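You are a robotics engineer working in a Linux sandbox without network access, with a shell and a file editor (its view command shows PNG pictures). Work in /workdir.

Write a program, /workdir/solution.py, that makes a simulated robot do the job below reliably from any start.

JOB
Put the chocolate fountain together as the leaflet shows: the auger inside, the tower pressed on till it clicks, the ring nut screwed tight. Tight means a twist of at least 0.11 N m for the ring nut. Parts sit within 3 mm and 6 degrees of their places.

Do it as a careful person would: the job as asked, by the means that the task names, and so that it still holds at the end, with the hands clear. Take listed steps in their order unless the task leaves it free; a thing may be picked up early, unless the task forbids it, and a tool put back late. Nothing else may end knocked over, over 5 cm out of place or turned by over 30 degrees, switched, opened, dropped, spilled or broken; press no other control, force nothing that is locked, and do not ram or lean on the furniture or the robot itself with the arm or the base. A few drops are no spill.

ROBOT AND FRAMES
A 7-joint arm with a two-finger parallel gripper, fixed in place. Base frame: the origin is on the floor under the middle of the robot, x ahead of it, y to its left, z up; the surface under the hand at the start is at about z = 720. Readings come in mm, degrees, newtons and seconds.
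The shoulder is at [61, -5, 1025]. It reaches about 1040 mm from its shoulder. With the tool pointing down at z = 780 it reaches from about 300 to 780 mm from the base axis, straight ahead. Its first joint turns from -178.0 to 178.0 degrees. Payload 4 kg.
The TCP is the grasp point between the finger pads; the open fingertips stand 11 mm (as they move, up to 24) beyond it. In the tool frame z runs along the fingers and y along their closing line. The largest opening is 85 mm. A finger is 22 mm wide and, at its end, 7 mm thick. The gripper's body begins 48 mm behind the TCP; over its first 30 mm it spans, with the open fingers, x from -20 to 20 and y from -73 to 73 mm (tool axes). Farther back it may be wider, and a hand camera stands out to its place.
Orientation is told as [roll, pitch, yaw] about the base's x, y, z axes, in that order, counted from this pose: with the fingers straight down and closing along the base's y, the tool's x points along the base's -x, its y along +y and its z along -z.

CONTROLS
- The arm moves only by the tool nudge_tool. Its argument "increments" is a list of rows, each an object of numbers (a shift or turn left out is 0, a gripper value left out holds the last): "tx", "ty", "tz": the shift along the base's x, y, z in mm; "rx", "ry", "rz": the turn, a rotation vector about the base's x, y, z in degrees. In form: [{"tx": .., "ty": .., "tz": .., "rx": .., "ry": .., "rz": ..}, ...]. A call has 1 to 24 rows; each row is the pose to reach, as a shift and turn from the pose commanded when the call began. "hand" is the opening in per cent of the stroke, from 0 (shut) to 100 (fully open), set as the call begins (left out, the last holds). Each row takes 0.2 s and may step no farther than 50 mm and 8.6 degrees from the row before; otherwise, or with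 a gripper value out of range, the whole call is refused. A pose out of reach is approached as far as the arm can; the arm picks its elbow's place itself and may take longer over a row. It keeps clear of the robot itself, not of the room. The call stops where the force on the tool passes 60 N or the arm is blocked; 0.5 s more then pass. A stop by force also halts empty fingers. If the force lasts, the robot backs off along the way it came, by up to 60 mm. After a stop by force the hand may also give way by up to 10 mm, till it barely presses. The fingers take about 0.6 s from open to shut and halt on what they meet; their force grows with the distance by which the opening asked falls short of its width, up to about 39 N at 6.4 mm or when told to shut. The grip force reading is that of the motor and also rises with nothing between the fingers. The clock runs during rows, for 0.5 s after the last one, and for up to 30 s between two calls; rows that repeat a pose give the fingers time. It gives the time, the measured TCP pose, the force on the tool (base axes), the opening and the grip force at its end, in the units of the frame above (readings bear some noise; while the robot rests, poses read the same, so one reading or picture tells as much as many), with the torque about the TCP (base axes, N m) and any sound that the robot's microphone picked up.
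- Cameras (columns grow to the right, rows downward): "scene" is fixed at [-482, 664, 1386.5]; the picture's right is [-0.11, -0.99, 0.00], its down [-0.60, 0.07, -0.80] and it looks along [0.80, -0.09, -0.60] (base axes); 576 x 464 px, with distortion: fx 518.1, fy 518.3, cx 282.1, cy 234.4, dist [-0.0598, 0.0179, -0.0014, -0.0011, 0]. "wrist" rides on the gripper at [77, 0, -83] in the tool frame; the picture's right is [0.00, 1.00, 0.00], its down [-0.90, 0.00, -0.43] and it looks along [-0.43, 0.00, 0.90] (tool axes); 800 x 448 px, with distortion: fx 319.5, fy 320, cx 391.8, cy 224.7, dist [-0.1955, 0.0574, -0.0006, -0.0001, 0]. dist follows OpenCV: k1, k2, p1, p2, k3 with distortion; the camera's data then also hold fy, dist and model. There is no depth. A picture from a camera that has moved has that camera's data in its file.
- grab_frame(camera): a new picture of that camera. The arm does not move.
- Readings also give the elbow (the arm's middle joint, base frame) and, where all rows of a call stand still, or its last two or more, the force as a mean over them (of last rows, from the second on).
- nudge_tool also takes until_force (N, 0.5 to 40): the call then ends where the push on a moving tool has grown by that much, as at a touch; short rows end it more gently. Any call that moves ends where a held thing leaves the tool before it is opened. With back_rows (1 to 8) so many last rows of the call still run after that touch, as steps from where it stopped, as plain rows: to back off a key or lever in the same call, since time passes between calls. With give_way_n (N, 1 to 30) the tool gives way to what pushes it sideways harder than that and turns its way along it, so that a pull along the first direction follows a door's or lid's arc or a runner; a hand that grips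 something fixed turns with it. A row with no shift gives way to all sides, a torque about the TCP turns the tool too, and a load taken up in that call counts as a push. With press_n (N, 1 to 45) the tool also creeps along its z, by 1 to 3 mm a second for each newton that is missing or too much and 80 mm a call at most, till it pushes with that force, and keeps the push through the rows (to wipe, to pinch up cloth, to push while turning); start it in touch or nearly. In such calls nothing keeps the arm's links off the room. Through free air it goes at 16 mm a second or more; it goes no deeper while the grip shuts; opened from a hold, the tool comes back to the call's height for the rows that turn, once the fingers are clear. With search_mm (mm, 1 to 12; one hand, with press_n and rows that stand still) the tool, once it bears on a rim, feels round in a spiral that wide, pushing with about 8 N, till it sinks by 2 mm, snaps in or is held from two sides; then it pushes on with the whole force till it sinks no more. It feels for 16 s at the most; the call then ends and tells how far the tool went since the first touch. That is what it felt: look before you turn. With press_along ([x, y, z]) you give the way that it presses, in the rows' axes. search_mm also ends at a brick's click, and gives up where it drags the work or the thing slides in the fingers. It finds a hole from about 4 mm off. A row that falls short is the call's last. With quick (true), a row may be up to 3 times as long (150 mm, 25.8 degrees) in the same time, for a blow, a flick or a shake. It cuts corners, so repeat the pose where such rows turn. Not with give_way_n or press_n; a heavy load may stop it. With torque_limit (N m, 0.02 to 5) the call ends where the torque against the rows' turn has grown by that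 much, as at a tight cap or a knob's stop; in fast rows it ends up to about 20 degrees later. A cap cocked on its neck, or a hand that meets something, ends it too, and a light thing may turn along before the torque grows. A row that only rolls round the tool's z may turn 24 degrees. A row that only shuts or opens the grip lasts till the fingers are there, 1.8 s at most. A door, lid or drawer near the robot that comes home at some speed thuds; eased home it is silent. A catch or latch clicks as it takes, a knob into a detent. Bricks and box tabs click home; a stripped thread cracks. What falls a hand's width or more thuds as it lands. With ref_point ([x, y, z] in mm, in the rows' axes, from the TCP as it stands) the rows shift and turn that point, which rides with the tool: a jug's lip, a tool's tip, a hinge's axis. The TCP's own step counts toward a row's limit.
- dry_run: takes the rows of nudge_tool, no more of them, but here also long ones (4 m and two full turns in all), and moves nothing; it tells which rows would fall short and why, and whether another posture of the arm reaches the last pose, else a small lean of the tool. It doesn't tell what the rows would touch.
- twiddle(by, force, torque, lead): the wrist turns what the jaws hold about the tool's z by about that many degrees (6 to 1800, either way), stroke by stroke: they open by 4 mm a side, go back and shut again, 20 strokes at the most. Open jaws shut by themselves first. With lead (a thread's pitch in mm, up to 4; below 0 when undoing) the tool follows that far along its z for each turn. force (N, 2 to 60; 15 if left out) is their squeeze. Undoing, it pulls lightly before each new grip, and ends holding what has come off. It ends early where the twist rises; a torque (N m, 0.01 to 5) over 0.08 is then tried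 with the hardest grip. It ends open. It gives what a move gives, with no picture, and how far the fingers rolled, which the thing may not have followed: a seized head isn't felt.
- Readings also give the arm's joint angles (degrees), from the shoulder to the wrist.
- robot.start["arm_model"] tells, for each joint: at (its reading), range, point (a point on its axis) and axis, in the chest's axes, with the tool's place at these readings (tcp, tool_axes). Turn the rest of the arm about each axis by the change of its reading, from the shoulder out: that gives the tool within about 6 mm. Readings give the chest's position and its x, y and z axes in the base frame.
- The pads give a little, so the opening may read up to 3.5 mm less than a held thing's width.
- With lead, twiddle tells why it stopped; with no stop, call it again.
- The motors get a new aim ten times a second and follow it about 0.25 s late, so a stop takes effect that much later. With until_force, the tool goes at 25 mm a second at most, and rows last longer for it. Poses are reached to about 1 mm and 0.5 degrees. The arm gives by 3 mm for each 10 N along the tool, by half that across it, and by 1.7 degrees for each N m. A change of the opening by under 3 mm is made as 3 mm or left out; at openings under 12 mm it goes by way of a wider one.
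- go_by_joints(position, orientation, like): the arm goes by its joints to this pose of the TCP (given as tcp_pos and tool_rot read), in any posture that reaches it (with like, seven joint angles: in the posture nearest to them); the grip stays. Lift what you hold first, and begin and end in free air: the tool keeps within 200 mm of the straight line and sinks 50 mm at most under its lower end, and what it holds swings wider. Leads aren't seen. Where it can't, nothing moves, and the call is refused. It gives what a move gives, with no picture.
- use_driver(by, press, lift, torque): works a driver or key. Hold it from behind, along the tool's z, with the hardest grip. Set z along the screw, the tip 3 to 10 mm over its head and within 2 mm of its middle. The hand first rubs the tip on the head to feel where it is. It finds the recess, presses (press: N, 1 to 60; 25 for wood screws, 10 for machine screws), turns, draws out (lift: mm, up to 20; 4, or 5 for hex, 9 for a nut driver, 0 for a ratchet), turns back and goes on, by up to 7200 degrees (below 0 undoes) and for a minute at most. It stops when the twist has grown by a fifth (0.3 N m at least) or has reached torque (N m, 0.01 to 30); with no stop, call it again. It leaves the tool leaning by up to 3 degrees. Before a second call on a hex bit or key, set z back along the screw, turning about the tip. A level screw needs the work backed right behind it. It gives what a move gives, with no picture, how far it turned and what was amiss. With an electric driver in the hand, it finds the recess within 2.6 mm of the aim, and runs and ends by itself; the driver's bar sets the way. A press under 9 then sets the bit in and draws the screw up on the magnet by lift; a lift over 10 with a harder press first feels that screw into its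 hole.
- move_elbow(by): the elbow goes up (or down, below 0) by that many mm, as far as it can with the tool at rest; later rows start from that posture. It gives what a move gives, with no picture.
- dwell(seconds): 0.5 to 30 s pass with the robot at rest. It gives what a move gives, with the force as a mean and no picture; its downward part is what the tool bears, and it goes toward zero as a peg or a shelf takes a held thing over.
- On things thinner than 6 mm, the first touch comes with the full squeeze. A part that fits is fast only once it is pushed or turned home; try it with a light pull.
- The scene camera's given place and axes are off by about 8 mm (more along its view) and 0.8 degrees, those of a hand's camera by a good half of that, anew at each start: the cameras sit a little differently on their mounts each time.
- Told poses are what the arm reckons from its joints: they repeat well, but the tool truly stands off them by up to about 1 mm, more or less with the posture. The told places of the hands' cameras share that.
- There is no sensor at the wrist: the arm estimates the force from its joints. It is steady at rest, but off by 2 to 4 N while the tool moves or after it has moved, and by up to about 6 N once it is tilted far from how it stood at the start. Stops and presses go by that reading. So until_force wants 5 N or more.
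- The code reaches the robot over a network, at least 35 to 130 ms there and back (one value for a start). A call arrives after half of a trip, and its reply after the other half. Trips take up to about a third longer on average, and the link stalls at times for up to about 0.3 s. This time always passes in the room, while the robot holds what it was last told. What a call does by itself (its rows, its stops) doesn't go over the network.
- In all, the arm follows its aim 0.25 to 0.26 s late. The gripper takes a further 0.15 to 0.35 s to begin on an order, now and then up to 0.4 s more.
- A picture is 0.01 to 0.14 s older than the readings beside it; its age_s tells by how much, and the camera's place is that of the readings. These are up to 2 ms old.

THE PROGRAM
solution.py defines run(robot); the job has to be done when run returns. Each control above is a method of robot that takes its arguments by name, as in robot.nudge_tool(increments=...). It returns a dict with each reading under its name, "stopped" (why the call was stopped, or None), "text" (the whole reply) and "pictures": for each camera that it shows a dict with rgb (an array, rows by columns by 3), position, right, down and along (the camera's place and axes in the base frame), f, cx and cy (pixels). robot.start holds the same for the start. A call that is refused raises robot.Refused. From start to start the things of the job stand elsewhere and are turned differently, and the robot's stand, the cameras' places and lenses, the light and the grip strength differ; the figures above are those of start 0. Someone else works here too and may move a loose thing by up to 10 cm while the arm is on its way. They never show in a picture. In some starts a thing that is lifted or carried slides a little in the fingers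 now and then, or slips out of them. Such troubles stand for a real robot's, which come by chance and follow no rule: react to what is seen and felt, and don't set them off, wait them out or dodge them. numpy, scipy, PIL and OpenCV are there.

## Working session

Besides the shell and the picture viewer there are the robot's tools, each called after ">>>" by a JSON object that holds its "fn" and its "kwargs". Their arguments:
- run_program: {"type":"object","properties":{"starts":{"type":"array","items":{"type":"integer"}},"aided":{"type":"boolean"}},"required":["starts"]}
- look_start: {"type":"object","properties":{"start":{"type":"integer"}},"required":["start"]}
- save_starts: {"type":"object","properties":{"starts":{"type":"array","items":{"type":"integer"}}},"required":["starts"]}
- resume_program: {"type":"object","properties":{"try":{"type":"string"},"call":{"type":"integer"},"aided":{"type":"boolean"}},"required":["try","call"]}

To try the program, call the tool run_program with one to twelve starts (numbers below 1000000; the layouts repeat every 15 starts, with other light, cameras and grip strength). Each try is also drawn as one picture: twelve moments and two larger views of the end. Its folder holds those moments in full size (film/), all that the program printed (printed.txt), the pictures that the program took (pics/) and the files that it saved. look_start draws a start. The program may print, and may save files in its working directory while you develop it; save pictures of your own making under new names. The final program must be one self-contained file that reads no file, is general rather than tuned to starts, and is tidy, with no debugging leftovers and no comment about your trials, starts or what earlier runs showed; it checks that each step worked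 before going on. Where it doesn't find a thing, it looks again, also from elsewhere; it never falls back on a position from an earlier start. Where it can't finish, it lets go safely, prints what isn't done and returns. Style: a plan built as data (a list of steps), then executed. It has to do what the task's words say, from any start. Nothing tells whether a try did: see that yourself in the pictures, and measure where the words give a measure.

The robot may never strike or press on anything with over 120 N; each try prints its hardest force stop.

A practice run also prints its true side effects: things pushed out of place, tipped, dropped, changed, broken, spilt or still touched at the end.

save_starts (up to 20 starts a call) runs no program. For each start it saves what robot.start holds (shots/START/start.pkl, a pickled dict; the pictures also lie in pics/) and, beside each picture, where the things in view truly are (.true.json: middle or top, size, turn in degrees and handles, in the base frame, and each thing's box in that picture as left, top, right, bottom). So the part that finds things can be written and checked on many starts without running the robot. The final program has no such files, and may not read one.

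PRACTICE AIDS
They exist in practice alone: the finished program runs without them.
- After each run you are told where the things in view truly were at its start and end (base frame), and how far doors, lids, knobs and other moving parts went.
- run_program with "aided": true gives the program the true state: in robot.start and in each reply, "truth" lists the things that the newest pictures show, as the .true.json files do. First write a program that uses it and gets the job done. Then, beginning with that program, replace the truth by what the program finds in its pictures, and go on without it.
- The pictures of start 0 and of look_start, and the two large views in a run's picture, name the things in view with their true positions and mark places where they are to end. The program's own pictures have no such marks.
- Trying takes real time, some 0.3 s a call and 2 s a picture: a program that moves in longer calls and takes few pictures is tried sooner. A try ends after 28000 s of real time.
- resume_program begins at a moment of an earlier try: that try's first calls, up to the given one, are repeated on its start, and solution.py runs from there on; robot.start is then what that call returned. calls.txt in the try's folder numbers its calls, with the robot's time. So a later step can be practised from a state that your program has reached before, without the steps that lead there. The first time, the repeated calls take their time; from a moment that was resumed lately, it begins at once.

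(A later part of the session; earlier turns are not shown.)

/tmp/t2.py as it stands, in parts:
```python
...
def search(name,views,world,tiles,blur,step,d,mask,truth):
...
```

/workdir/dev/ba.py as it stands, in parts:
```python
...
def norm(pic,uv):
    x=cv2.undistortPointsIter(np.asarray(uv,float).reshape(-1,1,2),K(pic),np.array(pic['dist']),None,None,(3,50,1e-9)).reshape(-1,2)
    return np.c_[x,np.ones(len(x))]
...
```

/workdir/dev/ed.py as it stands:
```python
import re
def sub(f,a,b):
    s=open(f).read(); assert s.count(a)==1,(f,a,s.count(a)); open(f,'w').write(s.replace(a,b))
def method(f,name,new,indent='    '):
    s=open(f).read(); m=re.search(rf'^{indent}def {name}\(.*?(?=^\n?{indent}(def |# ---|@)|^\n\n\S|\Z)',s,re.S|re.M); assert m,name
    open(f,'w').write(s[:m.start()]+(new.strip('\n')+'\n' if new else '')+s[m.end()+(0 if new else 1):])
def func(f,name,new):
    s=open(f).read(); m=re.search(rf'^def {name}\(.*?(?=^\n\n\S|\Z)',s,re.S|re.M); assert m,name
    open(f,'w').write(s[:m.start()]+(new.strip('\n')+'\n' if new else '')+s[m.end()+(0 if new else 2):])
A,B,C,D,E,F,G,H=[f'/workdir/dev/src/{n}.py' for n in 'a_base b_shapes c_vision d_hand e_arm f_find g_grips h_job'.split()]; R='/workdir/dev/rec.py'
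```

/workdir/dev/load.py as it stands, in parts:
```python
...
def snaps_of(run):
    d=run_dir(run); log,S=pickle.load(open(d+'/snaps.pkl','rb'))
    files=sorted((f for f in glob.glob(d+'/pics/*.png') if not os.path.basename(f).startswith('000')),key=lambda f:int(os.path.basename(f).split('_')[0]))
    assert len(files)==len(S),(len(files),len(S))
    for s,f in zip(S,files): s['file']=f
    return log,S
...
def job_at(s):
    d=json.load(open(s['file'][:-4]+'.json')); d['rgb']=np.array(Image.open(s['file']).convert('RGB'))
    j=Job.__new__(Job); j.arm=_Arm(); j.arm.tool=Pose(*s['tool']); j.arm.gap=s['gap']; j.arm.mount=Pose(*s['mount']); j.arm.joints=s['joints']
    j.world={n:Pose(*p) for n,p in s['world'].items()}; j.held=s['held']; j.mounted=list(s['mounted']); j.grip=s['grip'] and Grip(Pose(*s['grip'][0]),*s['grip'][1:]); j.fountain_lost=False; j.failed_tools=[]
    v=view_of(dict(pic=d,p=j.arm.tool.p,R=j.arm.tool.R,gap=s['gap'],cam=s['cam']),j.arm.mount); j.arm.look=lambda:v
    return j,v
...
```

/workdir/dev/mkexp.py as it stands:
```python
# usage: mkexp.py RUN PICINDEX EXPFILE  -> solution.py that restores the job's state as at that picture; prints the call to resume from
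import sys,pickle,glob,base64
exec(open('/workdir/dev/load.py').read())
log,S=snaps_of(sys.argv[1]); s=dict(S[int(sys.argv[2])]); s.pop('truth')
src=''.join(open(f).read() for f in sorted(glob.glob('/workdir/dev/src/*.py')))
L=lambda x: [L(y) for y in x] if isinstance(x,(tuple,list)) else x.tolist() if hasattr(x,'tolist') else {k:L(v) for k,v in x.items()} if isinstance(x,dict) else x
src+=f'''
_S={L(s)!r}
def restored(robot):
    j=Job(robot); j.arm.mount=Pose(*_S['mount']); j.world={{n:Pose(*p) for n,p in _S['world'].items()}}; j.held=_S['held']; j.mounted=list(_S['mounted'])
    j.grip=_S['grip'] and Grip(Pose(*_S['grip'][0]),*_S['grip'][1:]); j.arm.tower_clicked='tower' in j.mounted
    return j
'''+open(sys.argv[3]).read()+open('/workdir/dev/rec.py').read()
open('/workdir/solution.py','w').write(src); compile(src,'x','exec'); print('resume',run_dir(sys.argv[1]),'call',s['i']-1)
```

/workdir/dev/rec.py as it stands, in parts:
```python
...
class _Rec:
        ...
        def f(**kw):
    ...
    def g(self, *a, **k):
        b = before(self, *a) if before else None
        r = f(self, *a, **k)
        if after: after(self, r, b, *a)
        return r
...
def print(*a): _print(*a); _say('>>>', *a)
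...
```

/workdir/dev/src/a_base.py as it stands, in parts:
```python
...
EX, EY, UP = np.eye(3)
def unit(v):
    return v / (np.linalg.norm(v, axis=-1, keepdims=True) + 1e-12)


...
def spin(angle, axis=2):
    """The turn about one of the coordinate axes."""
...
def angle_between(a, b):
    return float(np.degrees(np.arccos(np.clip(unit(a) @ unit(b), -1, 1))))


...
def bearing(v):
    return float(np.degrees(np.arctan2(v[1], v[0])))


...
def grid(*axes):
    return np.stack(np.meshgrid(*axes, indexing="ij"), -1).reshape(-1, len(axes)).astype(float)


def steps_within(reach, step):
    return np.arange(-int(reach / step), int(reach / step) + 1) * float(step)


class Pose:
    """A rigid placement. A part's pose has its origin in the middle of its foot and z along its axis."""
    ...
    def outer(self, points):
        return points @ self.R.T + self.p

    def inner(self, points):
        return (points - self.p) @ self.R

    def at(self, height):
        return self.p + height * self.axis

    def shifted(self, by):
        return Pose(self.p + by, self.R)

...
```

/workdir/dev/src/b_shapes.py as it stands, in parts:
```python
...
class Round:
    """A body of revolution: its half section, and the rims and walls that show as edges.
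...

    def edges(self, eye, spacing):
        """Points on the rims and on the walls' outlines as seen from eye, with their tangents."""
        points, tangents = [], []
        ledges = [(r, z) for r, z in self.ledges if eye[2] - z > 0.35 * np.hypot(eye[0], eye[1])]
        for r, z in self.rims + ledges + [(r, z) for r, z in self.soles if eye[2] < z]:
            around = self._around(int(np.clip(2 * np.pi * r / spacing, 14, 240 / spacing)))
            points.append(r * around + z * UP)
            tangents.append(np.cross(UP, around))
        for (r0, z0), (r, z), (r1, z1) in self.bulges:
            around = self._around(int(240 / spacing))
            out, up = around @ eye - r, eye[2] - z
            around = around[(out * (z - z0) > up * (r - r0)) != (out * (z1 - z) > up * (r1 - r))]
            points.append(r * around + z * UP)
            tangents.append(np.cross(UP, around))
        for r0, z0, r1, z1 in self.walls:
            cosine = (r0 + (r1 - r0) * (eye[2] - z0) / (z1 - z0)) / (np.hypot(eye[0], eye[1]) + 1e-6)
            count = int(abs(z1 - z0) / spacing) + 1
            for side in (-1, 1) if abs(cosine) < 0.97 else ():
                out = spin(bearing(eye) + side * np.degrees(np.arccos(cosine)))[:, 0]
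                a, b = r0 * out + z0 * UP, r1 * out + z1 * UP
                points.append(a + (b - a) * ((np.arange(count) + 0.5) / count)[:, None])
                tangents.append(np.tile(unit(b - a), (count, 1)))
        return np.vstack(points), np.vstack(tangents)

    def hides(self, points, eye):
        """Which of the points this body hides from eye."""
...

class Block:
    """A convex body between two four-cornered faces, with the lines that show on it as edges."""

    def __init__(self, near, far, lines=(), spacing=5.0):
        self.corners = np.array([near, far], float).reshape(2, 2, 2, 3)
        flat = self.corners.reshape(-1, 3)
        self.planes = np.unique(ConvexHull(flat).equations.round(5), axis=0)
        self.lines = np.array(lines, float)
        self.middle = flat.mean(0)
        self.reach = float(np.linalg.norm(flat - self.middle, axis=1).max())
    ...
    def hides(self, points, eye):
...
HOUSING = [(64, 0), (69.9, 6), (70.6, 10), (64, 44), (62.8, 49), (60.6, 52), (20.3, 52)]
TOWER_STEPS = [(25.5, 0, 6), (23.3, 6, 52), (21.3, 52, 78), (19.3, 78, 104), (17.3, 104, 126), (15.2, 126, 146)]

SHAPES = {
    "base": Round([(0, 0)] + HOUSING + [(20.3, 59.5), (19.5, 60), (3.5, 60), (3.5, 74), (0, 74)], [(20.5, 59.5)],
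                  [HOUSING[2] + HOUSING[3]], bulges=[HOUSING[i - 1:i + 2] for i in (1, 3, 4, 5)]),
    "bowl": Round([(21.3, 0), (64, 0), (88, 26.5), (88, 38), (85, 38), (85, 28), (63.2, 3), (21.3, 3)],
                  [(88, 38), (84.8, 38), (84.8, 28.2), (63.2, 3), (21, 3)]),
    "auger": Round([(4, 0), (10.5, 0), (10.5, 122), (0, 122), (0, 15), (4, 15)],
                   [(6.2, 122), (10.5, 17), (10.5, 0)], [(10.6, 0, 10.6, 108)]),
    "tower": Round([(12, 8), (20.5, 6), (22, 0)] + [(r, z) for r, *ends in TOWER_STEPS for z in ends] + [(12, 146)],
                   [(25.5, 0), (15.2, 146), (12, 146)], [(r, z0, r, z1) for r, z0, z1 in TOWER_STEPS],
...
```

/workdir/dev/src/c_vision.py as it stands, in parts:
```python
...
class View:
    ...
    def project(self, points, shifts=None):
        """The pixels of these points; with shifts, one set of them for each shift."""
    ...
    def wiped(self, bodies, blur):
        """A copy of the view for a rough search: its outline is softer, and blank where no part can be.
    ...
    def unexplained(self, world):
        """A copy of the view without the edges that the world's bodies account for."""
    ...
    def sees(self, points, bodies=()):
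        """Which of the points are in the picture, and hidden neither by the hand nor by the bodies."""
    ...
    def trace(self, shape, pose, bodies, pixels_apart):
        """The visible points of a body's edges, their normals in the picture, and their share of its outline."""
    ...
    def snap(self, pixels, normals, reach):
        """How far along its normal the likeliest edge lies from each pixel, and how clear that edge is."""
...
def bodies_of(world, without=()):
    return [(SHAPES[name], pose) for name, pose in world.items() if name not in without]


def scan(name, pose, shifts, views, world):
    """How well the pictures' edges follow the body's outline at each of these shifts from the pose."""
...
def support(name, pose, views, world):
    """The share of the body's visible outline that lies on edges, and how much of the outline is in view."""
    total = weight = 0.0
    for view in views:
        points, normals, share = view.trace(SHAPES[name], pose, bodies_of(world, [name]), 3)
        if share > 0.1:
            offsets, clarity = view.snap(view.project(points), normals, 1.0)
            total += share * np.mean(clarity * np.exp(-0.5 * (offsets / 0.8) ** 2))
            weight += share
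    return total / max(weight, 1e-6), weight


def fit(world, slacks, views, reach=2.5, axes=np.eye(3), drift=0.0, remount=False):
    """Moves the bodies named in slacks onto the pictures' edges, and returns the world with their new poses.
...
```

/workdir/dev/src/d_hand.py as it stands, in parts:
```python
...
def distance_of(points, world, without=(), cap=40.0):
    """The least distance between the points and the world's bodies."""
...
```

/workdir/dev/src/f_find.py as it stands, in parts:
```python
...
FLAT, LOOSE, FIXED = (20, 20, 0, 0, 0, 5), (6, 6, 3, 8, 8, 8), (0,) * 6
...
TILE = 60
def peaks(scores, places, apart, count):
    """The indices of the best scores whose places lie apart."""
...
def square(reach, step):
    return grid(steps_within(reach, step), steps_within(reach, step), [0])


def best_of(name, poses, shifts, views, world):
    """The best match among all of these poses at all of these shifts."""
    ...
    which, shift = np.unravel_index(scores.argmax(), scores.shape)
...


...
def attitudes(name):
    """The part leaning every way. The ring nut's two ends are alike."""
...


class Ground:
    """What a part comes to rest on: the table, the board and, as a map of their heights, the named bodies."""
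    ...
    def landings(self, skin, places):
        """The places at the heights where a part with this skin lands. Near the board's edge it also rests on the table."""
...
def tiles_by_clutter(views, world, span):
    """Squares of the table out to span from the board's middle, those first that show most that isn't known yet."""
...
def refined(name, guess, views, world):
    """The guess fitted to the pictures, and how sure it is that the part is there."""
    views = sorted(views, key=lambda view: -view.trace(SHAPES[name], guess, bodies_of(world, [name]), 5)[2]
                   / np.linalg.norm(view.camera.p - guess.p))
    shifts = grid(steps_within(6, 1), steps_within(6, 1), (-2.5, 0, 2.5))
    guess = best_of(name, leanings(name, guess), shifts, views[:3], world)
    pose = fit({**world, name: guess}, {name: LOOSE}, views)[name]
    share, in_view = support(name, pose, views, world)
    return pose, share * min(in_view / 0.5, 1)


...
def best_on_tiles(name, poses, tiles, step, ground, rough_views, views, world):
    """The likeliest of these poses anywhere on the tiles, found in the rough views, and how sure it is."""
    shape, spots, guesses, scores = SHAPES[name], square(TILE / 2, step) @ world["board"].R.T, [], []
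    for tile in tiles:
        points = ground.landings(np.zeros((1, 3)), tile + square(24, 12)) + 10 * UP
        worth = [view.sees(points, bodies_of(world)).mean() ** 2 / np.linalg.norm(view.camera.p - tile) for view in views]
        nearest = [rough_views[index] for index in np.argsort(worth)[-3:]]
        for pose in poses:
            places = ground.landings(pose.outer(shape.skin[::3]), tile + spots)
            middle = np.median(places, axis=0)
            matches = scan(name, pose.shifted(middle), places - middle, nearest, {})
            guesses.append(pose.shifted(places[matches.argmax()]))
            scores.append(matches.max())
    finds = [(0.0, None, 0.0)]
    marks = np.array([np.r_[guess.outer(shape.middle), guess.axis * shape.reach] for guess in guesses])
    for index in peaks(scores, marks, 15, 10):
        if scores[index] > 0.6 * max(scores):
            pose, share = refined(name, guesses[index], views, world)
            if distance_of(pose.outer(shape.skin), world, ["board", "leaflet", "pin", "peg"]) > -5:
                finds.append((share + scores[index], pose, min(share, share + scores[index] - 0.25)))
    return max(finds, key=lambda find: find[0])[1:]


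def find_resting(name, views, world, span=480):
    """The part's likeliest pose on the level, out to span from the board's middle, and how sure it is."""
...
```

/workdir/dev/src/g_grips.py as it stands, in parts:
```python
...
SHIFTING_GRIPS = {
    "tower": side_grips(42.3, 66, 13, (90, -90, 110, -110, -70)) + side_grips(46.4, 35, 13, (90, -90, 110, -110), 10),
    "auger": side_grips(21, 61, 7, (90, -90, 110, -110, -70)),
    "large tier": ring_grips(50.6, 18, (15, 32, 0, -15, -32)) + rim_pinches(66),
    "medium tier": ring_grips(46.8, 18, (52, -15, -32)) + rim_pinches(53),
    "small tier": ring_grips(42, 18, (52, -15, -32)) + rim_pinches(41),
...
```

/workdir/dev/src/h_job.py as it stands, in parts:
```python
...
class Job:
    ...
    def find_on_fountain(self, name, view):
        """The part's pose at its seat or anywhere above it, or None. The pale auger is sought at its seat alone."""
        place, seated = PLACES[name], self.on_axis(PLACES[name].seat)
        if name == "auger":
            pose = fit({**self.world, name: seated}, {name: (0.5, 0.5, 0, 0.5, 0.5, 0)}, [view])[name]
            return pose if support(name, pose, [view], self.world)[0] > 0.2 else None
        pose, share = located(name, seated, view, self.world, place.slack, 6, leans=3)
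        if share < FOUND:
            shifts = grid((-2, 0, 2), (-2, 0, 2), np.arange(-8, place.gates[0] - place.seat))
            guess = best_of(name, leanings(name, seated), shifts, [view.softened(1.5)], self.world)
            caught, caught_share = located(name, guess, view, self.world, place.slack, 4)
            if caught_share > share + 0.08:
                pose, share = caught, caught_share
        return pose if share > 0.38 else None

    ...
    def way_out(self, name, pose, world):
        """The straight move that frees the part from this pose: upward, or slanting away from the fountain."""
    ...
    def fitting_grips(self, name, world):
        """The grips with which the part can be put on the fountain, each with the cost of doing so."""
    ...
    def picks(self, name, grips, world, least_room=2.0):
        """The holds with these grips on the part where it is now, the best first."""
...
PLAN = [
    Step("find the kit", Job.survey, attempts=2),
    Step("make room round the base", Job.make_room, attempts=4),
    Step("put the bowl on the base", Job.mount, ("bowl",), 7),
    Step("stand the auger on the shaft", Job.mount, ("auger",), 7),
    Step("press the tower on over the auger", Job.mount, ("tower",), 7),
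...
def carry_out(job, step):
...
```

View /tmp/m.png

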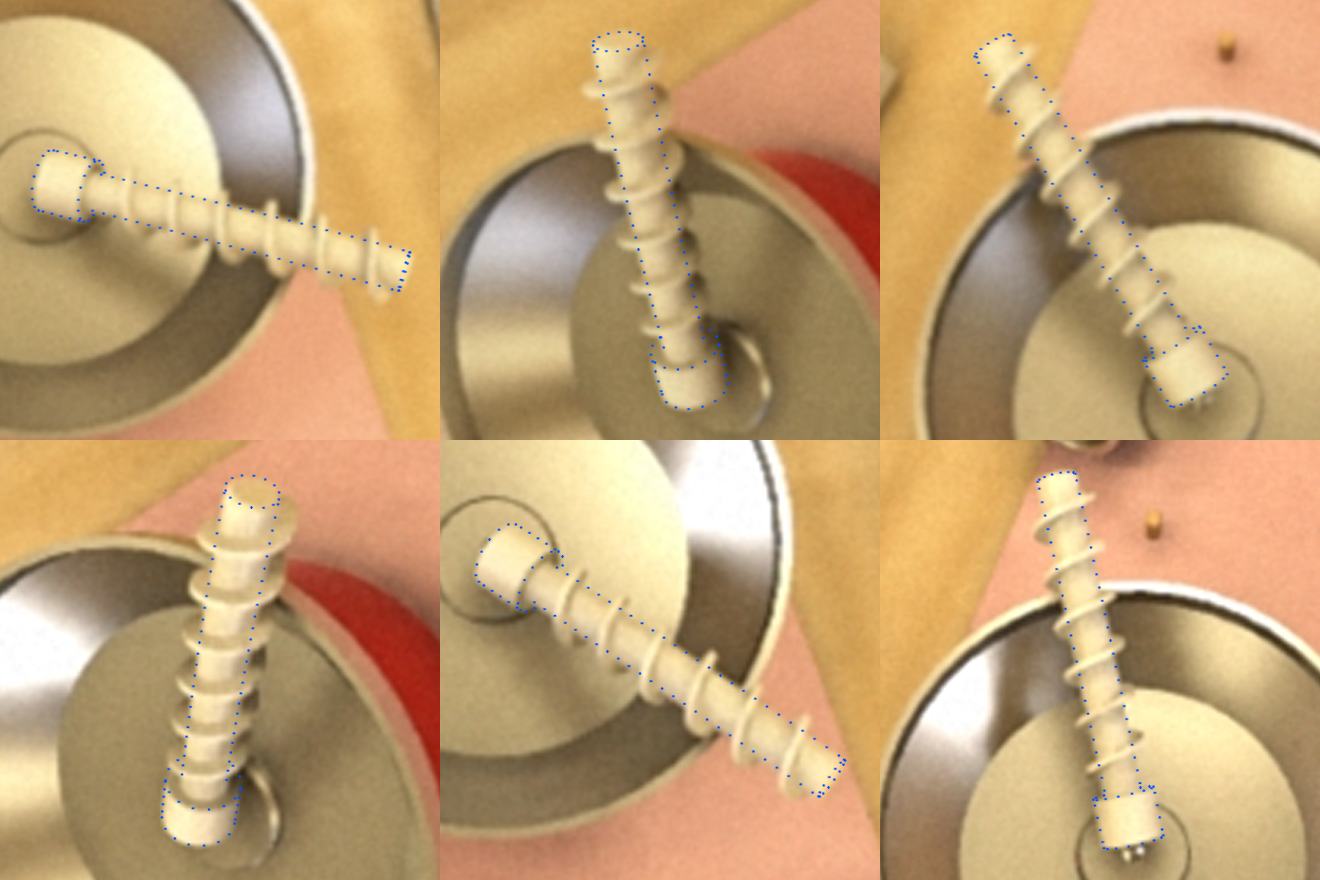

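```bash
cd /workdir; export OMP_NUM_THREADS=1 OPENBLAS_NUM_THREADS=1; cat > /tmp/t.py <<'EOF'
exec(open('/workdir/dev/load.py').read())
core=Round([(0,0),(10.5,0),(10.5,17),(6.2,17),(6.2,122),(0,122)],[(6.2,122),(10.5,17),(10.5,0)],[(10.5,0,10.5,17),(6.2,17,6.2,122)])
SHAPES['auger']=core
for run,ks in (('052_start66',range(23,43)),('052_start69',range(41,59))):
    log,S=snaps_of(run); JV=[job_at(S[k]) for k in ks]; j=JV[-1][0]; t=S[ks[0]]['truth']['auger']; c=np.array(t['centre']); b=j.world['base'].p
    ax=spin(bearing(c-b))@spin(70,1); p=Pose(c-61*ax[:,2],ax); w=dict(j.world); w['auger']=p
    views=[v for _,v in JV if v.trace(core,p,bodies_of(w,['auger']),4)[2]>0.6 and np.linalg.norm(v.camera.p-c)<450]
    p,s=refined('auger',p,views,j.world); res=[]
    def sc(pitch,r,ph,z=np.arange(26,110,0.5)):
        a=np.radians(ph+360*(z-68)/pitch); P=np.c_[r*np.cos(a),r*np.sin(a),z]; T=np.c_[-r*np.sin(a),r*np.cos(a),0*z+pitch/2/np.pi]; tot=[]
        for v in views:
            m=~core.hides(P,p.inner(v.camera.p)); Q=p.outer(P[m]); TT=unit(T[m])@p.R.T; al=unit(v.project(Q+0.1*TT)-v.project(Q))
            o,cl=v.snap(v.project(Q),np.c_[al[:,1],-al[:,0]],1.0); f=np.full(len(z),np.nan); f[m]=cl*np.exp(-0.5*(o/0.8)**2); tot.append(f)
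        return np.array(tot)
    for pitch in (-16,15,15.5,16,16.5,17):
        for r in (10,10.5,11) if pitch==16 else (10.5,):
            s=[np.nanmean(sc(pitch,r,ph)) for ph in range(0,360,15)]; print(pitch,r,round(max(s),2),np.argmax(s)*15, np.array(s) if (pitch,r)==(16,10.5) else ''); res.append((max(s),pitch,r,np.argmax(s)*15))
    _,pitch,r,ph=max(res); z=np.arange(14,126,0.5); f=sc(pitch,r,ph,z); print(np.nanmean(f.reshape(len(views),-1,8),axis=(0,2)))
    for rr in (5.6,6,6.4,6.8):
      for hub in (9.5,10,10.5):
        SHAPES['auger']=Round([(0,0),(hub,0),(hub,17),(rr,17),(rr,122),(0,122)],[(rr,122),(hub,17),(hub,0)],[(hub,0,hub,17),(rr,17,rr,122)]); print(rr,hub,'%.2f'%support('auger',p,views,j.world)[0],end=' | ')
    SHAPES['auger']=core; print()
EOF
python3 /tmp/t.py 2>&1 | grep -v Warn
```

```text
-16 10.5 0.18 270 
15 10.5 0.29 285 
15.5 10.5 0.35 300 
16 10 0.36 300 
16 10.5 0.41 300 [0.12 0.09 0.07 0.07 0.06 0.05 0.05 0.04 0.04 0.04 0.05 0.06 0.07 0.09 0.14 0.22 0.28 0.27 0.25 0.31 0.41 0.38 0.26 0.17]
16 11 0.42 300 
16.5 10.5 0.35 300 
17 10.5 0.3 285 
[0.08 0.09 0.48 0.43 0.35 0.34 0.27 0.42 0.46 0.35 0.38 0.46 0.5  0.38 0.42 0.48 0.58 0.42 0.28 0.48 0.47 0.27 0.25 0.45 0.57 0.22 0.08 0.02]
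5.6 9.5 0.32 | 5.6 10 0.34 | 5.6 10.5 0.35 | 6 9.5 0.36 | 6 10 0.38 | 6 10.5 0.39 | 6.4 9.5 0.37 | 6.4 10 0.39 | 6.4 10.5 0.40 | 6.8 9.5 0.34 | 6.8 10 0.37 | 6.8 10.5 0.38 | 
-16 10.5 0.21 240 
15 10.5 0.31 300 
15.5 10.5 0.35 315 
16 10 0.35 345 
16 10.5 0.4 345 [0.33 0.23 0.17 0.13 0.11 0.09 0.08 0.08 0.07 0.07 0.06 0.07 0.07 0.07 0.08 0.1  0.12 0.19 0.28 0.37 0.33 0.27 0.35 0.4 ]
16 11 0.43 345 
16.5 10.5 0.34 345 
17 10.5 0.31 330 
[0.11 0.08 0.3  0.52 0.52 0.26 0.19 0.49 0.48 0.19 0.27 0.58 0.61 0.19 0.37 0.53 0.54 0.11 0.3  0.54 0.46 0.17 0.4  0.59 0.44 0.19 0.05 0.06]
5.6 9.5 0.36 | 5.6 10 0.40 | 5.6 10.5 0.41 | 6 9.5 0.41 | 6 10 0.45 | 6 10.5 0.46 | 6.4 9.5 0.43 | 6.4 10 0.46 | 6.4 10.5 0.48 | 6.8 9.5 0.40 | 6.8 10 0.43 | 6.8 10.5 0.44 | 
```

```bash
cd /workdir; export OMP_NUM_THREADS=1 OPENBLAS_NUM_THREADS=1; cp -r dev/src dev/src_052; cat > /tmp/e.py <<'EOF'
exec(open('/workdir/dev/ed.py').read())
sub(B,'''class Block:
''','''class Screw(Round):
    """A rod with a flight round it. Along its length it shows its envelope, from the side its core and the flight."""

    def __init__(self, envelope, core, flight, pitch):
        super().__init__(*envelope)
        self.core, self.flight, self.pitch = Round(*core), flight, pitch

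    def shows_side(self, eye):
        return 45 < angle_between(eye - self.middle, UP) < 135

    def plainness(self, eye):
        return 0.7 if self.shows_side(eye) else 1.0

    def screwed(self, angle):
        """The move that leaves the flight where it is."""
        return Pose(angle / 360 * self.pitch * UP, spin(angle))

    def edges(self, eye, spacing):
        if not self.shows_side(eye):
            return super().edges(eye, spacing)
        heights = np.arange(*self.flight, spacing * self.pitch / (2 * np.pi * self.radius))
        angles = heights * 2 * np.pi / self.pitch
        around = self.radius * np.c_[np.cos(angles), np.sin(angles), np.zeros(len(angles))]
        points, tangents = self.core.edges(eye, spacing)
        return (np.vstack([points, around + np.outer(heights, UP)]),
                np.vstack([tangents, unit(np.cross(UP, around) + self.pitch / (2 * np.pi) * UP)]))

    def hides(self, points, eye):
        return self.core.hides(points, eye) if self.shows_side(eye) else super().hides(points, eye)


class Block:
''')
sub(B,'''    def edges(self, eye, spacing):
        """Points on the rims''','''    def plainness(self, eye):
        """How much of its outline shows as edges, compared with a smooth part."""
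        return 1.0

    def edges(self, eye, spacing):
        """Points on the rims''')
sub(B,'''    "auger": Round([(4, 0), (10.5, 0), (10.5, 122), (0, 122), (0, 15), (4, 15)],
                   [(6.2, 122), (10.5, 17), (10.5, 0)], [(10.6, 0, 10.6, 108)]),
''','''    "auger": Screw(([(4, 0), (10.5, 0), (10.5, 122), (0, 122), (0, 15), (4, 15)], AUGER_RIMS, [(10.6, 0, 10.6, 108)]),
                   ([(0, 0), (10.5, 0), (10.5, 17), (6.2, 17), (6.2, 122), (0, 122)], AUGER_RIMS,
                    [(10.5, 0, 10.5, 17), (6.3, 17, 6.3, 122)]), flight=(22, 117), pitch=16),
''')
sub(B,'''TOWER_STEPS = [''','''AUGER_RIMS = [(6.2, 122), (10.5, 17), (10.5, 0)]
TOWER_STEPS = [''')
sub(C,'''            total += share * np.mean(clarity * np.exp(-0.5 * (offsets / 0.8) ** 2))
''','''            expected = SHAPES[name].plainness(pose.inner(view.camera.p))
            total += share * np.mean(clarity * np.exp(-0.5 * (offsets / 0.8) ** 2)) / expected
''')
sub(F,'''    pose = fit({**world, name: guess}, {name: LOOSE}, views)[name]
''','''    if name == "auger" and guess.tilt > 45:
        screwed = [guess @ SHAPES[name].screwed(angle) for angle in steps_within(540, 20)]
        guess = best_of(name, screwed, np.zeros((1, 3)), views[:3], world)
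    pose = fit({**world, name: guess}, {name: LOOSE}, views)[name]
''')
EOF
python3 /tmp/e.py; cat > /tmp/t.py <<'EOF'
exec(open('/workdir/dev/load.py').read())
for run,ks in (('052_start66',range(24,43)),('052_start69',range(42,59)),('052_start67',range(24,29))):
    log,S=snaps_of(run); JV=[job_at(S[k]) for k in ks]; j=JV[-1][0]; t=S[ks[0]]['truth']['auger']; c=np.array(t['centre']); j.world.pop('auger',0)
    V=[v for _,v in JV]
    for label,f,views in (('rest3',find_resting,V[:3]),('restall',find_resting,V),('lean',find_leaning,V[:12])):
        t0=time.time(); p,s=f('auger',views,j.world); print(run,label,p and (p.outer(SHAPES['auger'].middle)-c,round(p.tilt),t['tilt']),'%.2f'%s,'%.0fs'%(time.time()-t0),flush=True)
    if p:
        j.world['auger']=p; print(' picks',[(round(h.cost),round(angle_between(h.tool.axis,-UP))) for h in j.picks('auger',j.fitting_grips('auger',j.world),j.world)[:3]], [(round(h.cost)) for h in j.picks('auger',SHIFTING_GRIPS['auger'],j.world)[:3]], j.way_out('auger',p,j.world))
EOF
python3 /tmp/t.py 2>&1 | grep -v Warn
```

```text
052_start66 rest3 (array([-228.53, -180.03,  -38.24]), 3, 70) 0.27 19s
052_start66 restall (array([ -23.57, -356.13,  -37.42]), 2, 70) 0.06 26s
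052_start66 lean (array([-317.4 ,  368.27,  -41.48]), 127, 70) 0.44 55s
 picks [] [28, 29, 34] [ 0.  0. 35.]
052_start69 rest3 (array([-348.54,  -37.38,  -35.85]), 4, 70) 0.31 15s
052_start69 restall (array([ -26.24, -342.64,  -38.04]), 5, 70) 0.21 14s
052_start69 lean (array([-274.23,  404.04,  -25.98]), 147, 70) 0.36 49s
 picks [] [74, 77, 80] [ 0.  0. 35.]
052_start67 rest3 (array([-171.47, -204.92,  -58.82]), 6, 0) 0.16 16s
052_start67 restall (array([142.31,  -5.62, -58.12]), 5, 0) 0.16 16s
052_start67 lean (array([183.14, -15.71, -53.99]), 43, 0) 0.34 54s
 picks [(20, 25), (21, 28), (23, 32)] [9, 15, 42] [ 0.  0. 35.]
```

```bash
cd /workdir; export OMP_NUM_THREADS=1 OPENBLAS_NUM_THREADS=1; cat > /tmp/t.py <<'EOF'
exec(open('/workdir/dev/load.py').read())
A=SHAPES['auger']
for run,ks,tilt in (('052_start66',range(24,36),70),('052_start69',range(42,54),70),('052_start67',range(24,29),0)):
    log,S=snaps_of(run); JV=[job_at(S[k]) for k in ks]; j=JV[-1][0]; t=S[ks[0]]['truth']['auger']; c=np.array(t['centre']); j.world.pop('auger',0); W=j.world
    V=[v for _,v in JV]; b=W['base'].p
    ax=spin(bearing(c-b))@spin(tilt,1); r=max((refined('auger',Pose(c-61*ax[:,2],ax@spin(a)),V,W) for a in (0,120,240)),key=lambda r:r[1]); p=r[0]
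    print(run,'true',p.outer(A.middle)-c,round(p.tilt),'%.2f'%r[1],'pen',distance_of(p.outer(A.skin),W,['board']))
    worth=[v.sees(c+square(24,12),bodies_of(W)).mean()**2/np.linalg.norm(v.camera.p-c) for v in V]; near=[V[i] for i in np.argsort(worth)[-3:]]
    G=Ground(W,set(W)-{"board","leaflet","pin","peg"}); at=sorted(attitudes('auger'),key=lambda q:angle_between(q.axis,p.axis))[:3]
    for blur in (0.9,1.4,2.0):
        R=[v.unexplained(W).wiped([],blur) for v in near]; out=[]
        for q in at:
            pl=G.landings(q.outer(A.skin[::3]),c*[1,1,0]+square(12,4)); m=np.median(pl,axis=0); sc=scan('auger',q.shifted(m),pl-m,R,{}); out.append((round(angle_between(q.axis,p.axis),1),round(float(sc.max()),2),(q.shifted(pl[sc.argmax()]).outer(A.middle)-c).round().tolist()))
        print('  ',blur,'exact %.2f'%scan('auger',p,np.zeros((1,3)),R,{})[0],out)
EOF
python3 /tmp/t.py 2>&1 | grep -v Warn
```

```text
052_start66 true [-1.75  2.61  1.24] 70 0.56 pen -1.0
   0.9 exact 0.23 [(3.8, 0.09, [8.0, 4.0, -3.0]), (4.8, 0.09, [4.0, 4.0, 1.0]), (8.0, 0.06, [8.0, 4.0, -4.0])]
   1.4 exact 0.18 [(3.8, 0.07, [8.0, 4.0, -3.0]), (4.8, 0.07, [4.0, 4.0, 1.0]), (8.0, 0.05, [8.0, 4.0, -4.0])]
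   2.0 exact 0.13 [(3.8, 0.06, [-8.0, 0.0, -2.0]), (4.8, 0.06, [8.0, 4.0, 1.0]), (8.0, 0.04, [8.0, 4.0, -4.0])]
052_start69 true [-1.52  1.6   1.36] 70 0.64 pen -1.0
   0.9 exact 0.25 [(5.4, 0.07, [4.0, 0.0, 1.0]), (5.6, 0.05, [0.0, 4.0, 1.0]), (5.8, 0.07, [4.0, 0.0, -3.0])]
   1.4 exact 0.19 [(5.4, 0.06, [4.0, 0.0, 1.0]), (5.6, 0.05, [0.0, 4.0, 1.0]), (5.8, 0.06, [4.0, 0.0, -3.0])]
   2.0 exact 0.14 [(5.4, 0.05, [4.0, 0.0, 1.0]), (5.6, 0.04, [0.0, 4.0, 1.0]), (5.8, 0.05, [4.0, 0.0, -3.0])]
052_start67 true [-1.03 -0.03 -0.09] 0 0.45 pen -0.5
   0.9 exact 0.28 [(0.4, 0.24, [0.0, 0.0, 0.0]), (7.8, 0.11, [-4.0, 4.0, 2.0]), (7.9, 0.12, [8.0, 0.0, 1.0])]
   1.4 exact 0.23 [(0.4, 0.2, [0.0, 0.0, 0.0]), (7.8, 0.1, [-4.0, 4.0, 2.0]), (7.9, 0.11, [4.0, 0.0, 1.0])]
   2.0 exact 0.18 [(0.4, 0.16, [0.0, 0.0, 0.0]), (7.8, 0.09, [4.0, -4.0, 1.0]), (7.9, 0.1, [4.0, 0.0, 1.0])]
```

```bash
cd /workdir; export OMP_NUM_THREADS=1 OPENBLAS_NUM_THREADS=1; cat > /tmp/t.py <<'EOF'
exec(open('/workdir/dev/load.py').read())
A=SHAPES['auger']
class Front:
    middle=A.middle
    def __init__(s,neg): s.neg=neg
    def hides(s,p,e): return np.zeros(len(p),bool)
    def edges(s,eye,spacing):
        out=unit(eye*[1,1,0]); a0=np.arctan2(out[1],out[0]); P=[];T=[]
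        for k in range(8):
            for d in (-0.4,0,0.4):
                z=(a0+d)/2/np.pi*16+16*k
                if 22<z<117:
                    r=10.5*np.array([np.cos(a0+d),np.sin(a0+d),0]); P.append(r+z*UP); T.append(unit(np.cross(UP,r)+16/2/np.pi*UP))
                    if s.neg and d==0: P.append(r+(z+8)*UP); T.append(UP)
                    if s.neg and d!=0: P.append(r+(z+8)*UP); T.append(UP)
        return np.array(P),np.array(T)
for run,ks,tilt in (('052_start66',range(24,36),70),('052_start69',range(42,54),70)):
    log,S=snaps_of(run); JV=[job_at(S[k]) for k in ks]; j=JV[-1][0]; t=S[ks[0]]['truth']['auger']; c=np.array(t['centre']); j.world.pop('auger',0); W=j.world
    V=[v for _,v in JV]; b=W['base'].p; board=W['board']
    G=Ground(W,set(W)-{"board","leaflet","pin","peg"}); tiles=tiles_by_clutter(V,W,480); tiles=np.vstack([tiles[board.inner(tiles)[:,0]>-150][:8],b+square(TILE,TILE)@board.R.T])
    for blur,neg in ((1.4,1),(1.4,0)):
        SHAPES['f']=Front(neg); R=[v.unexplained(W).wiped([],blur) for v in V]; gs=[]; sc=[]; t0=time.time()
        for tile in tiles:
            pts=G.landings(np.zeros((1,3)),tile+square(24,12))+10*UP
            worth=[v.sees(pts,bodies_of(W)).mean()**2/np.linalg.norm(v.camera.p-tile) for v in V]; near=[R[i] for i in np.argsort(worth)[-3:]]
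            for q in attitudes('auger'):
                if not 45<q.tilt<135: continue
                pl=G.landings(q.outer(A.skin[::3]),tile+square(30,4)@board.R.T); m=np.median(pl,axis=0); s=scan('f',q.shifted(m),pl-m,near,{}); gs.append(q.shifted(pl[s.argmax()])); sc.append(s.max())
        marks=np.array([np.r_[g.outer(A.middle),g.axis*A.reach] for g in gs])
        print(run,blur,neg,'%.0fs'%(time.time()-t0),[(round(float(sc[i]),2),int(np.linalg.norm(gs[i].outer(A.middle)-c)),round(gs[i].tilt)) for i in peaks(sc,marks,15,10)],flush=True)
EOF
python3 /tmp/t.py 2>&1 | grep -v Warn
```

```text
052_start66 1.4 1 21s [(0.24, 26, 74), (0.23, 9, 74), (0.2, 43, 82), (0.2, 21, 106), (0.19, 42, 82), (0.18, 6, 65), (0.17, 13, 98), (0.17, 27, 98), (0.17, 13, 90), (0.16, 29, 115)]
052_start66 1.4 0 20s [(0.36, 494, 49), (0.26, 42, 82), (0.25, 77, 131), (0.24, 26, 74), (0.23, 77, 49), (0.21, 35, 106), (0.2, 51, 98), (0.2, 72, 123), (0.2, 506, 131), (0.2, 80, 82)]
052_start69 1.4 1 22s [(0.2, 44, 82), (0.2, 6, 65), (0.2, 27, 74), (0.17, 4, 115), (0.16, 9, 74), (0.15, 24, 106), (0.15, 18, 106), (0.15, 43, 82), (0.15, 41, 106), (0.15, 21, 65)]
052_start69 1.4 0 20s [(0.33, 508, 49), (0.3, 162, 49), (0.29, 166, 131), (0.28, 165, 65), (0.28, 5, 115), (0.27, 160, 106), (0.27, 6, 74), (0.27, 165, 106), (0.26, 168, 123), (0.26, 162, 115)]
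```

```bash
cd /workdir; export OMP_NUM_THREADS=1 OPENBLAS_NUM_THREADS=1; cat > /tmp/e.py <<'EOF'
exec(open('/workdir/dev/ed.py').read())
s=open(B).read(); a=s.index('class Screw(Round):'); b=s.index('class Block:')
s=s[:a]+'''class Auger(Round):
    """A rod with a flight round it. Along its length it shows its envelope, from the side its core and the flight."""

    PITCH, FLIGHT, RIMS = 16.0, (22, 117), [(6.2, 122), (10.5, 17), (10.5, 0)]

    def __init__(self):
        super().__init__([(4, 0), (10.5, 0), (10.5, 122), (0, 122), (0, 15), (4, 15)], self.RIMS, [(10.6, 0, 10.6, 108)])
        self.core = Round([(0, 0), (10.5, 0), (10.5, 17), (6.2, 17), (6.2, 122), (0, 122)], self.RIMS,
                          [(10.5, 0, 10.5, 17), (6.3, 17, 6.3, 122)])

    def shows_side(self, eye):
        return 45 < angle_between(eye - self.middle, UP) < 135

    def plainness(self, eye):
        return 0.7 if self.shows_side(eye) else 1.0

    def screwed(self, angle):
        """The move that leaves the flight where it is."""
        return Pose(angle / 360 * self.PITCH * UP, spin(angle))

    def flight(self, angles):
        """The points on the flight's rim at these angles, with their tangents."""
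        lead, angles = self.PITCH / (2 * np.pi), np.radians(angles)
        angles = angles[(self.FLIGHT[0] < lead * angles) & (lead * angles < self.FLIGHT[1])]
        around = self.radius * np.c_[np.cos(angles), np.sin(angles), np.zeros(len(angles))]
        return around + np.outer(lead * angles, UP), unit(np.cross(UP, around) + lead * UP)

    def side(self, eye, spacing):
        return zip(self.core.edges(eye, spacing), self.flight(np.arange(0, 2880, np.degrees(spacing / self.radius))))

    def edges(self, eye, spacing):
        return map(np.vstack, self.side(eye, spacing)) if self.shows_side(eye) else super().edges(eye, spacing)

    def hides(self, points, eye):
        return self.core.hides(points, eye) if self.shows_side(eye) else super().hides(points, eye)


class RoughAuger(Auger):
    """The auger for a rough search. From the side it is a row of stripes with no edge across it between them."""

    def side(self, eye, spacing):
        points, tangents = self.flight(bearing(eye) + grid((-23, 0, 23), range(0, 2880, 360)).sum(1))
        return (points, points + self.PITCH / 2 * UP), (tangents, np.tile(UP, (len(points), 1)))


'''+s[b:]
a=s.index('    "auger": Screw('); b=s.index('    "tower": Round(')
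s=s[:a]+'''    "auger": Auger(),
    "rough auger": RoughAuger(),
'''+s[b:]
s=s.replace('''AUGER_RIMS = [(6.2, 122), (10.5, 17), (10.5, 0)]
''','')
open(B,'w').write(s)
sub(F,'''            matches = scan(name, pose.shifted(middle), places - middle, nearest, {})
''','''            matches = scan("rough auger" if name == "auger" else name, pose.shifted(middle), places - middle, nearest, {})
''')
sub(F,'''        screwed = [guess @ SHAPES[name].screwed(angle) for angle in steps_within(540, 20)]
''','''        screwed = [guess @ SHAPES[name].screwed(angle) for angle in steps_within(1080, 20)]
''')
EOF
python3 /tmp/e.py; cat > /tmp/t.py <<'EOF'
exec(open('/workdir/dev/load.py').read())
for run,ks in (('052_start66',range(24,43)),('052_start69',range(42,59)),('052_start67',range(24,29))):
    log,S=snaps_of(run); JV=[job_at(S[k]) for k in ks]; j=JV[-1][0]; t=S[ks[0]]['truth']['auger']; c=np.array(t['centre']); j.world.pop('auger',0)
    V=[v for _,v in JV]
    for label,f,views in (('rest3',find_resting,V[:3]),('lean',find_leaning,V[:12])):
        t0=time.time(); p,s=f('auger',views,j.world); print(run,label,p and (p.outer(SHAPES['auger'].middle)-c,round(p.tilt),t['tilt']),'%.2f'%s,'%.0fs'%(time.time()-t0),flush=True)
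    if p:
        j.world['auger']=p; print(' picks',[(round(h.cost),round(angle_between(h.tool.axis,-UP))) for h in j.picks('auger',j.fitting_grips('auger',j.world),j.world)[:3]], [(round(h.cost)) for h in j.picks('auger',SHIFTING_GRIPS['auger'],j.world)[:3]], j.way_out('auger',p,j.world))
EOF
python3 /tmp/t.py 2>&1 | grep -v Warn
```

```text
052_start66 rest3 (array([-333.49,  -82.97,  -36.06]), 4, 70) 0.30 13s
052_start66 lean (array([-1.73,  2.61,  1.2 ]), 70, 70) 0.52 40s
 picks [(36, 7), (37, 21), (37, 7)] [9, 11, 12] [11.89  1.41 32.89]
052_start69 rest3 (array([-348.54,  -37.38,  -35.85]), 4, 70) 0.31 12s
052_start69 lean (array([-1.32,  1.56,  1.49]), 70, 70) 0.55 37s
 picks [(33, 6), (33, 20), (36, 8)] [13, 14, 14] [11.64 -2.79 32.89]
052_start67 rest3 (array([-171.47, -204.92,  -58.82]), 6, 0) 0.16 15s
052_start67 lean (array([176.47,  -6.59, -65.01]), 45, 0) 0.37 36s
 picks [(20, 27), (21, 30), (23, 34)] [32, 38, 68] [ 0.  0. 40.]
```

```bash
cd /workdir; export OMP_NUM_THREADS=1 OPENBLAS_NUM_THREADS=1; grep -h -A1 "TAKE auger" runs/04*/log.txt runs/05*/log.txt | grep "close look" | awk '{print $6}' | sort | tr '\n' ' '; cat > /tmp/t.py <<'EOF'
exec(open('/workdir/dev/load.py').read())
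for d in (sorted(glob.glob('/workdir/runs/047*'))+sorted(glob.glob('/workdir/runs/049*'))+sorted(glob.glob('/workdir/runs/052*'))+sorted(glob.glob('/workdir/runs/044*'))):
    log,S=snaps_of(os.path.basename(d)); k=next(i for i,s in enumerate(S) if 'base' in s['world'])
    j,_=job_at(S[k]); V=[]
    for s in S[1:k]:
        s=dict(s,mount=S[k]['mount']); V.append(job_at(s)[1])
    t=next(s['truth']['auger'] for s in S if 'auger' in s['truth']); W={a:b for a,b in j.world.items() if a not in('auger','tower')}
    p,s=find_resting('auger',V,W); print(os.path.basename(d),len(V),(p.outer(SHAPES['auger'].middle)-t['centre']),'%.1f %.2f'%(p.tilt,s),[round(angle_between(UP,v.camera.p-p.at(61))) for v in V if v.trace(SHAPES['auger'],p,[],5)[2]>0.1],flush=True)
EOF
python3 /tmp/t.py 2>&1 | grep -v Warn
```

```text
0.62 0.62 0.62 0.66 0.66 0.67 0.68 0.68 0.69 0.70 0.70 0.71 0.71 0.72 0.73 0.73 0.73 0.73 0.73 0.74 0.74 0.74 0.74 0.74 0.76 0.76 0.76 0.77 0.77 0.77 0.78 0.82 0.83 [ [ [ [ [ [-0. [-0.2 [-0.6 [0. [0.5 047_start45 7 [-0.73  0.07  0.14] 0.1 0.64 [28, 54, 19, 46, 40]
047_start54 7 [0.89 0.96 0.47] 0.3 0.63 [25, 54, 20, 46, 37, 25]
047_start57 7 [-0.69  0.49  0.66] 0.4 0.68 [23, 20, 52, 23, 44, 37, 19]
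047_start60 7 [-0.73 -0.89  0.2 ] 0.1 0.58 [27, 55, 21, 47, 39]
047_start61 7 [-0.36  1.01  0.25] 0.2 0.63 [23, 19, 52, 23, 43, 34, 20]
047_start62 7 [-0.37 -0.35  0.27] 0.1 0.70 [23, 52, 21, 44, 35, 21]
049_start55 7 [ 0.6  -0.19 -0.03] 0.4 0.65 [25, 53, 17, 44, 39]
049_start56 7 [-1.48  1.06 -0.11] 0.2 0.58 [25, 53, 22, 45, 36, 24]
049_start60 7 [-0.87 -0.91  0.29] 0.2 0.59 [27, 55, 21, 47, 39]
049_start63 7 [-0.46 -0.56  0.29] 0.3 0.71 [26, 23, 54, 20, 45, 40]
049_start64 7 [-1.29 -0.22 -0.02] 0.1 0.66 [23, 53, 21, 45, 36, 22]
052_start65 7 [ 0.01 -0.74  0.33] 0.3 0.69 [24, 53, 20, 45, 37, 22]
052_start66 7 [-0.73  2.87  0.12] 0.0 0.55 [23, 20, 53, 22, 44, 35, 23]
052_start67 7 [-1.75 -0.66  0.26] 0.2 0.51 [23, 20, 52, 22, 43, 33, 23]
052_start68 7 [-0.68 -0.64  0.62] 0.2 0.59 [24, 21, 53, 20, 44, 37, 21]
052_start69 7 [-0.15  1.46  0.43] 0.2 0.57 [24, 22, 53, 17, 44, 37]
052_start70 7 [ 0.2  -0.07 -0.36] 0.4 0.63 [25, 54, 19, 46, 39]
044_start48 7 [0.97 1.38 0.44] 0.1 0.71 [23, 19, 52, 22, 43, 36, 18]
044_start49 7 [-0.08  1.01  0.44] 0.3 0.49 [25, 54, 21, 46, 37]
044_start50 7 [-0.58 -0.29  0.54] 0.1 0.52 [24, 53, 23, 46, 36, 23]
044_start54 7 [0.84 0.84 0.44] 0.3 0.63 [25, 54, 20, 46, 37, 25]
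044_start55 7 [ 0.79 -0.05  0.03] 0.4 0.62 [25, 53, 17, 44, 39]
044_start56 7 [-1.44  1.05 -0.07] 0.2 0.58 [25, 53, 22, 46, 36, 24]
044_start57 7 [-0.85  0.4   0.5 ] 0.3 0.69 [23, 20, 52, 23, 44, 37, 19]
044_start58 7 [ 0.16 -0.26  0.14] 0.1 0.67 [24, 53, 23, 45, 33, 26]
044_start59 7 [-1.18  0.78  0.04] 0.3 0.57 [26, 54, 21, 46, 39]
```

```bash
cd /workdir; export OMP_NUM_THREADS=1 OPENBLAS_NUM_THREADS=1; cat > /tmp/t.py <<'EOF'
exec(open('/workdir/dev/load.py').read())
for d in ('052_start66','052_start67','044_start49','044_start50','047_start60','052_start69','047_start62'):
    log,S=snaps_of(d); k=next(i for i,s in enumerate(S) if 'base' in s['world'])
    j,_=job_at(S[k]); V=[job_at(dict(s,mount=S[k]['mount']))[1] for s in S[1:k]]
    t=next(s['truth']['auger'] for s in S if 'auger' in s['truth']); W={a:b for a,b in j.world.items() if a not in('auger','tower')}; out=d
    for lim in (45,58):
        Auger.shows_side=lambda self,eye: lim<angle_between(eye-self.middle,UP)<180-lim
        p,s=find_resting('auger',V,W); out+=f" | {p.outer(SHAPES['auger'].middle)-t['centre']} {s:.2f} "+str([(round(angle_between(UP,v.camera.p-p.at(61))),int(100*support('auger',p,[v],W)[0])) for v in V if v.trace(SHAPES['auger'],p,[],5)[2]>0.1 and (lim==58 or angle_between(UP,v.camera.p-p.at(61))>45)])
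    print(out,flush=True)
EOF
python3 /tmp/t.py 2>&1 | grep -v Warn
```

```text
052_start66 | [-0.73  2.87  0.12] 0.55 [(53, 23)] | [-0.72  2.88  0.11] 0.58 [(23, 68), (20, 0), (53, 40), (22, 67), (44, 51), (35, 53), (23, 72)]
052_start67 | [-1.75 -0.66  0.26] 0.51 [(52, 26)] | [-1.75 -0.65  0.26] 0.53 [(23, 63), (20, 57), (52, 40), (22, 63), (43, 46), (33, 50), (23, 54)]
044_start49 | [-0.08  1.01  0.44] 0.49 [(54, 31), (46, 35)] | [-0.13  0.92  0.32] 0.55 [(25, 65), (54, 48), (20, 53), (46, 51), (37, 57)]
044_start50 | [-0.58 -0.29  0.54] 0.52 [(53, 29), (46, 31)] | [-0.58 -0.29  0.54] 0.58 [(24, 64), (53, 45), (23, 64), (46, 49), (36, 56), (23, 66)]
047_start60 | [-0.73 -0.89  0.2 ] 0.58 [(55, 34), (47, 35)] | [-0.71 -0.89  0.14] 0.67 [(27, 75), (55, 56), (21, 77), (47, 58), (39, 61)]
052_start69 | [-0.15  1.46  0.43] 0.57 [(53, 32)] | [-0.15  1.44  0.43] 0.61 [(24, 72), (22, 0), (53, 52), (17, 63), (44, 56), (37, 59)]
047_start62 | [-0.37 -0.35  0.27] 0.70 [(52, 48)] | [-0.37 -0.35  0.33] 0.72 [(23, 78), (52, 60), (21, 70), (44, 69), (35, 74), (21, 87)]
```

```bash
cd /workdir; export OMP_NUM_THREADS=1 OPENBLAS_NUM_THREADS=1; cat > /tmp/e.py <<'EOF'
exec(open('/workdir/dev/ed.py').read())
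sub(B,"return 45 < angle_between(eye - self.middle, UP) < 135","return 58 < angle_between(eye - self.middle, UP) < 122")
sub(B,"return 0.7 if self.shows_side(eye) else 1.0","return 0.7 if self.shows_side(eye) else 0.87")
sub(H,"[view], self.world)[0] > 0.2 else None","[view], self.world)[0] > 0.25 else None")
EOF
python3 /tmp/e.py; cat > dev/x_auger.py <<'EOF'
def run(robot):
    j=restored(robot)
    for step in PLAN[3:4]: print(carry_out(j,step))
EOF
for r in "052_start67 23" "052_start69 41" "052_start66 23"; do python3 dev/mkexp.py $r dev/x_auger.py; done
```

```text
resume /workdir/runs/052_start67 call 105
resume /workdir/runs/052_start69 call 178
resume /workdir/runs/052_start66 call 109
```

>>> {"fn": "resume_program", "kwargs": {"try": "052_start66", "call": 109, "aided": true}}

```text
start 66: the program ran to its end; ended at 552 s after 211 calls; force stops 0; side effects: fountain auger is still touched; picture: runs/053_start66/film.png
truly, at the start (base frame, mm): crown middle [17.0, 585.0, 731.0], turned 138.0 degrees; fountain bowl middle [177.0, 636.0, 745.0], turned -45.0 degrees; auger middle [460.0, 417.0, 787.0], turned -45.0 degrees; large tier middle [397.0, 282.0, 739.0], turned -175.0 degrees; medium tier middle [145.0, 484.0, 739.0], turned -45.0 degrees; small tier middle [212.0, 356.0, 739.0], turned -114.0 degrees; fountain tower middle [607.0, 214.0, 742.0], turned -142.0 degrees; ring nut middle [623.0, 331.0, 735.0], turned 146.0 degrees; fountain base middle [322.0, 491.0, 763.0], turned -45.0 degrees; chocolate fountain kit board middle [290.0, 460.0, 730.0], turned -45.0 degrees
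truly, at the end (base frame, mm): crown middle [17.0, 585.0, 731.0], turned 138.0 degrees; fountain bowl middle [322.0, 492.0, 797.0], turned -79.0 degrees; auger middle [321.0, 500.0, 914.0], turned -96.0 degrees; large tier middle [397.0, 282.0, 739.0], turned -175.0 degrees; medium tier middle [145.0, 484.0, 739.0], turned -45.0 degrees; small tier middle [212.0, 356.0, 739.0], turned -114.0 degrees; fountain tower middle [607.0, 214.0, 742.0], turned -142.0 degrees; ring nut middle [623.0, 331.0, 735.0], turned 146.0 degrees; fountain base middle [322.0, 491.0, 763.0], turned -45.0 degrees; chocolate fountain kit board middle [290.0, 460.0, 730.0], turned -45.0 degrees; chocolate fountain leaflet middle [464.0, 767.0, 853.0], turned -53.0 degrees
stand the auger on the shaft: the auger has missed its seat
stand the auger on the shaft: the auger has missed its seat
stand the auger on the shaft: the auger has missed its seat
stand the auger on the shaft: the auger has missed its seat
stand the auger on the shaft: the auger has missed its seat
stand the auger on the shaft: the auger has missed its seat
stand the auger on the shaft: the auger has missed its seat
False
```

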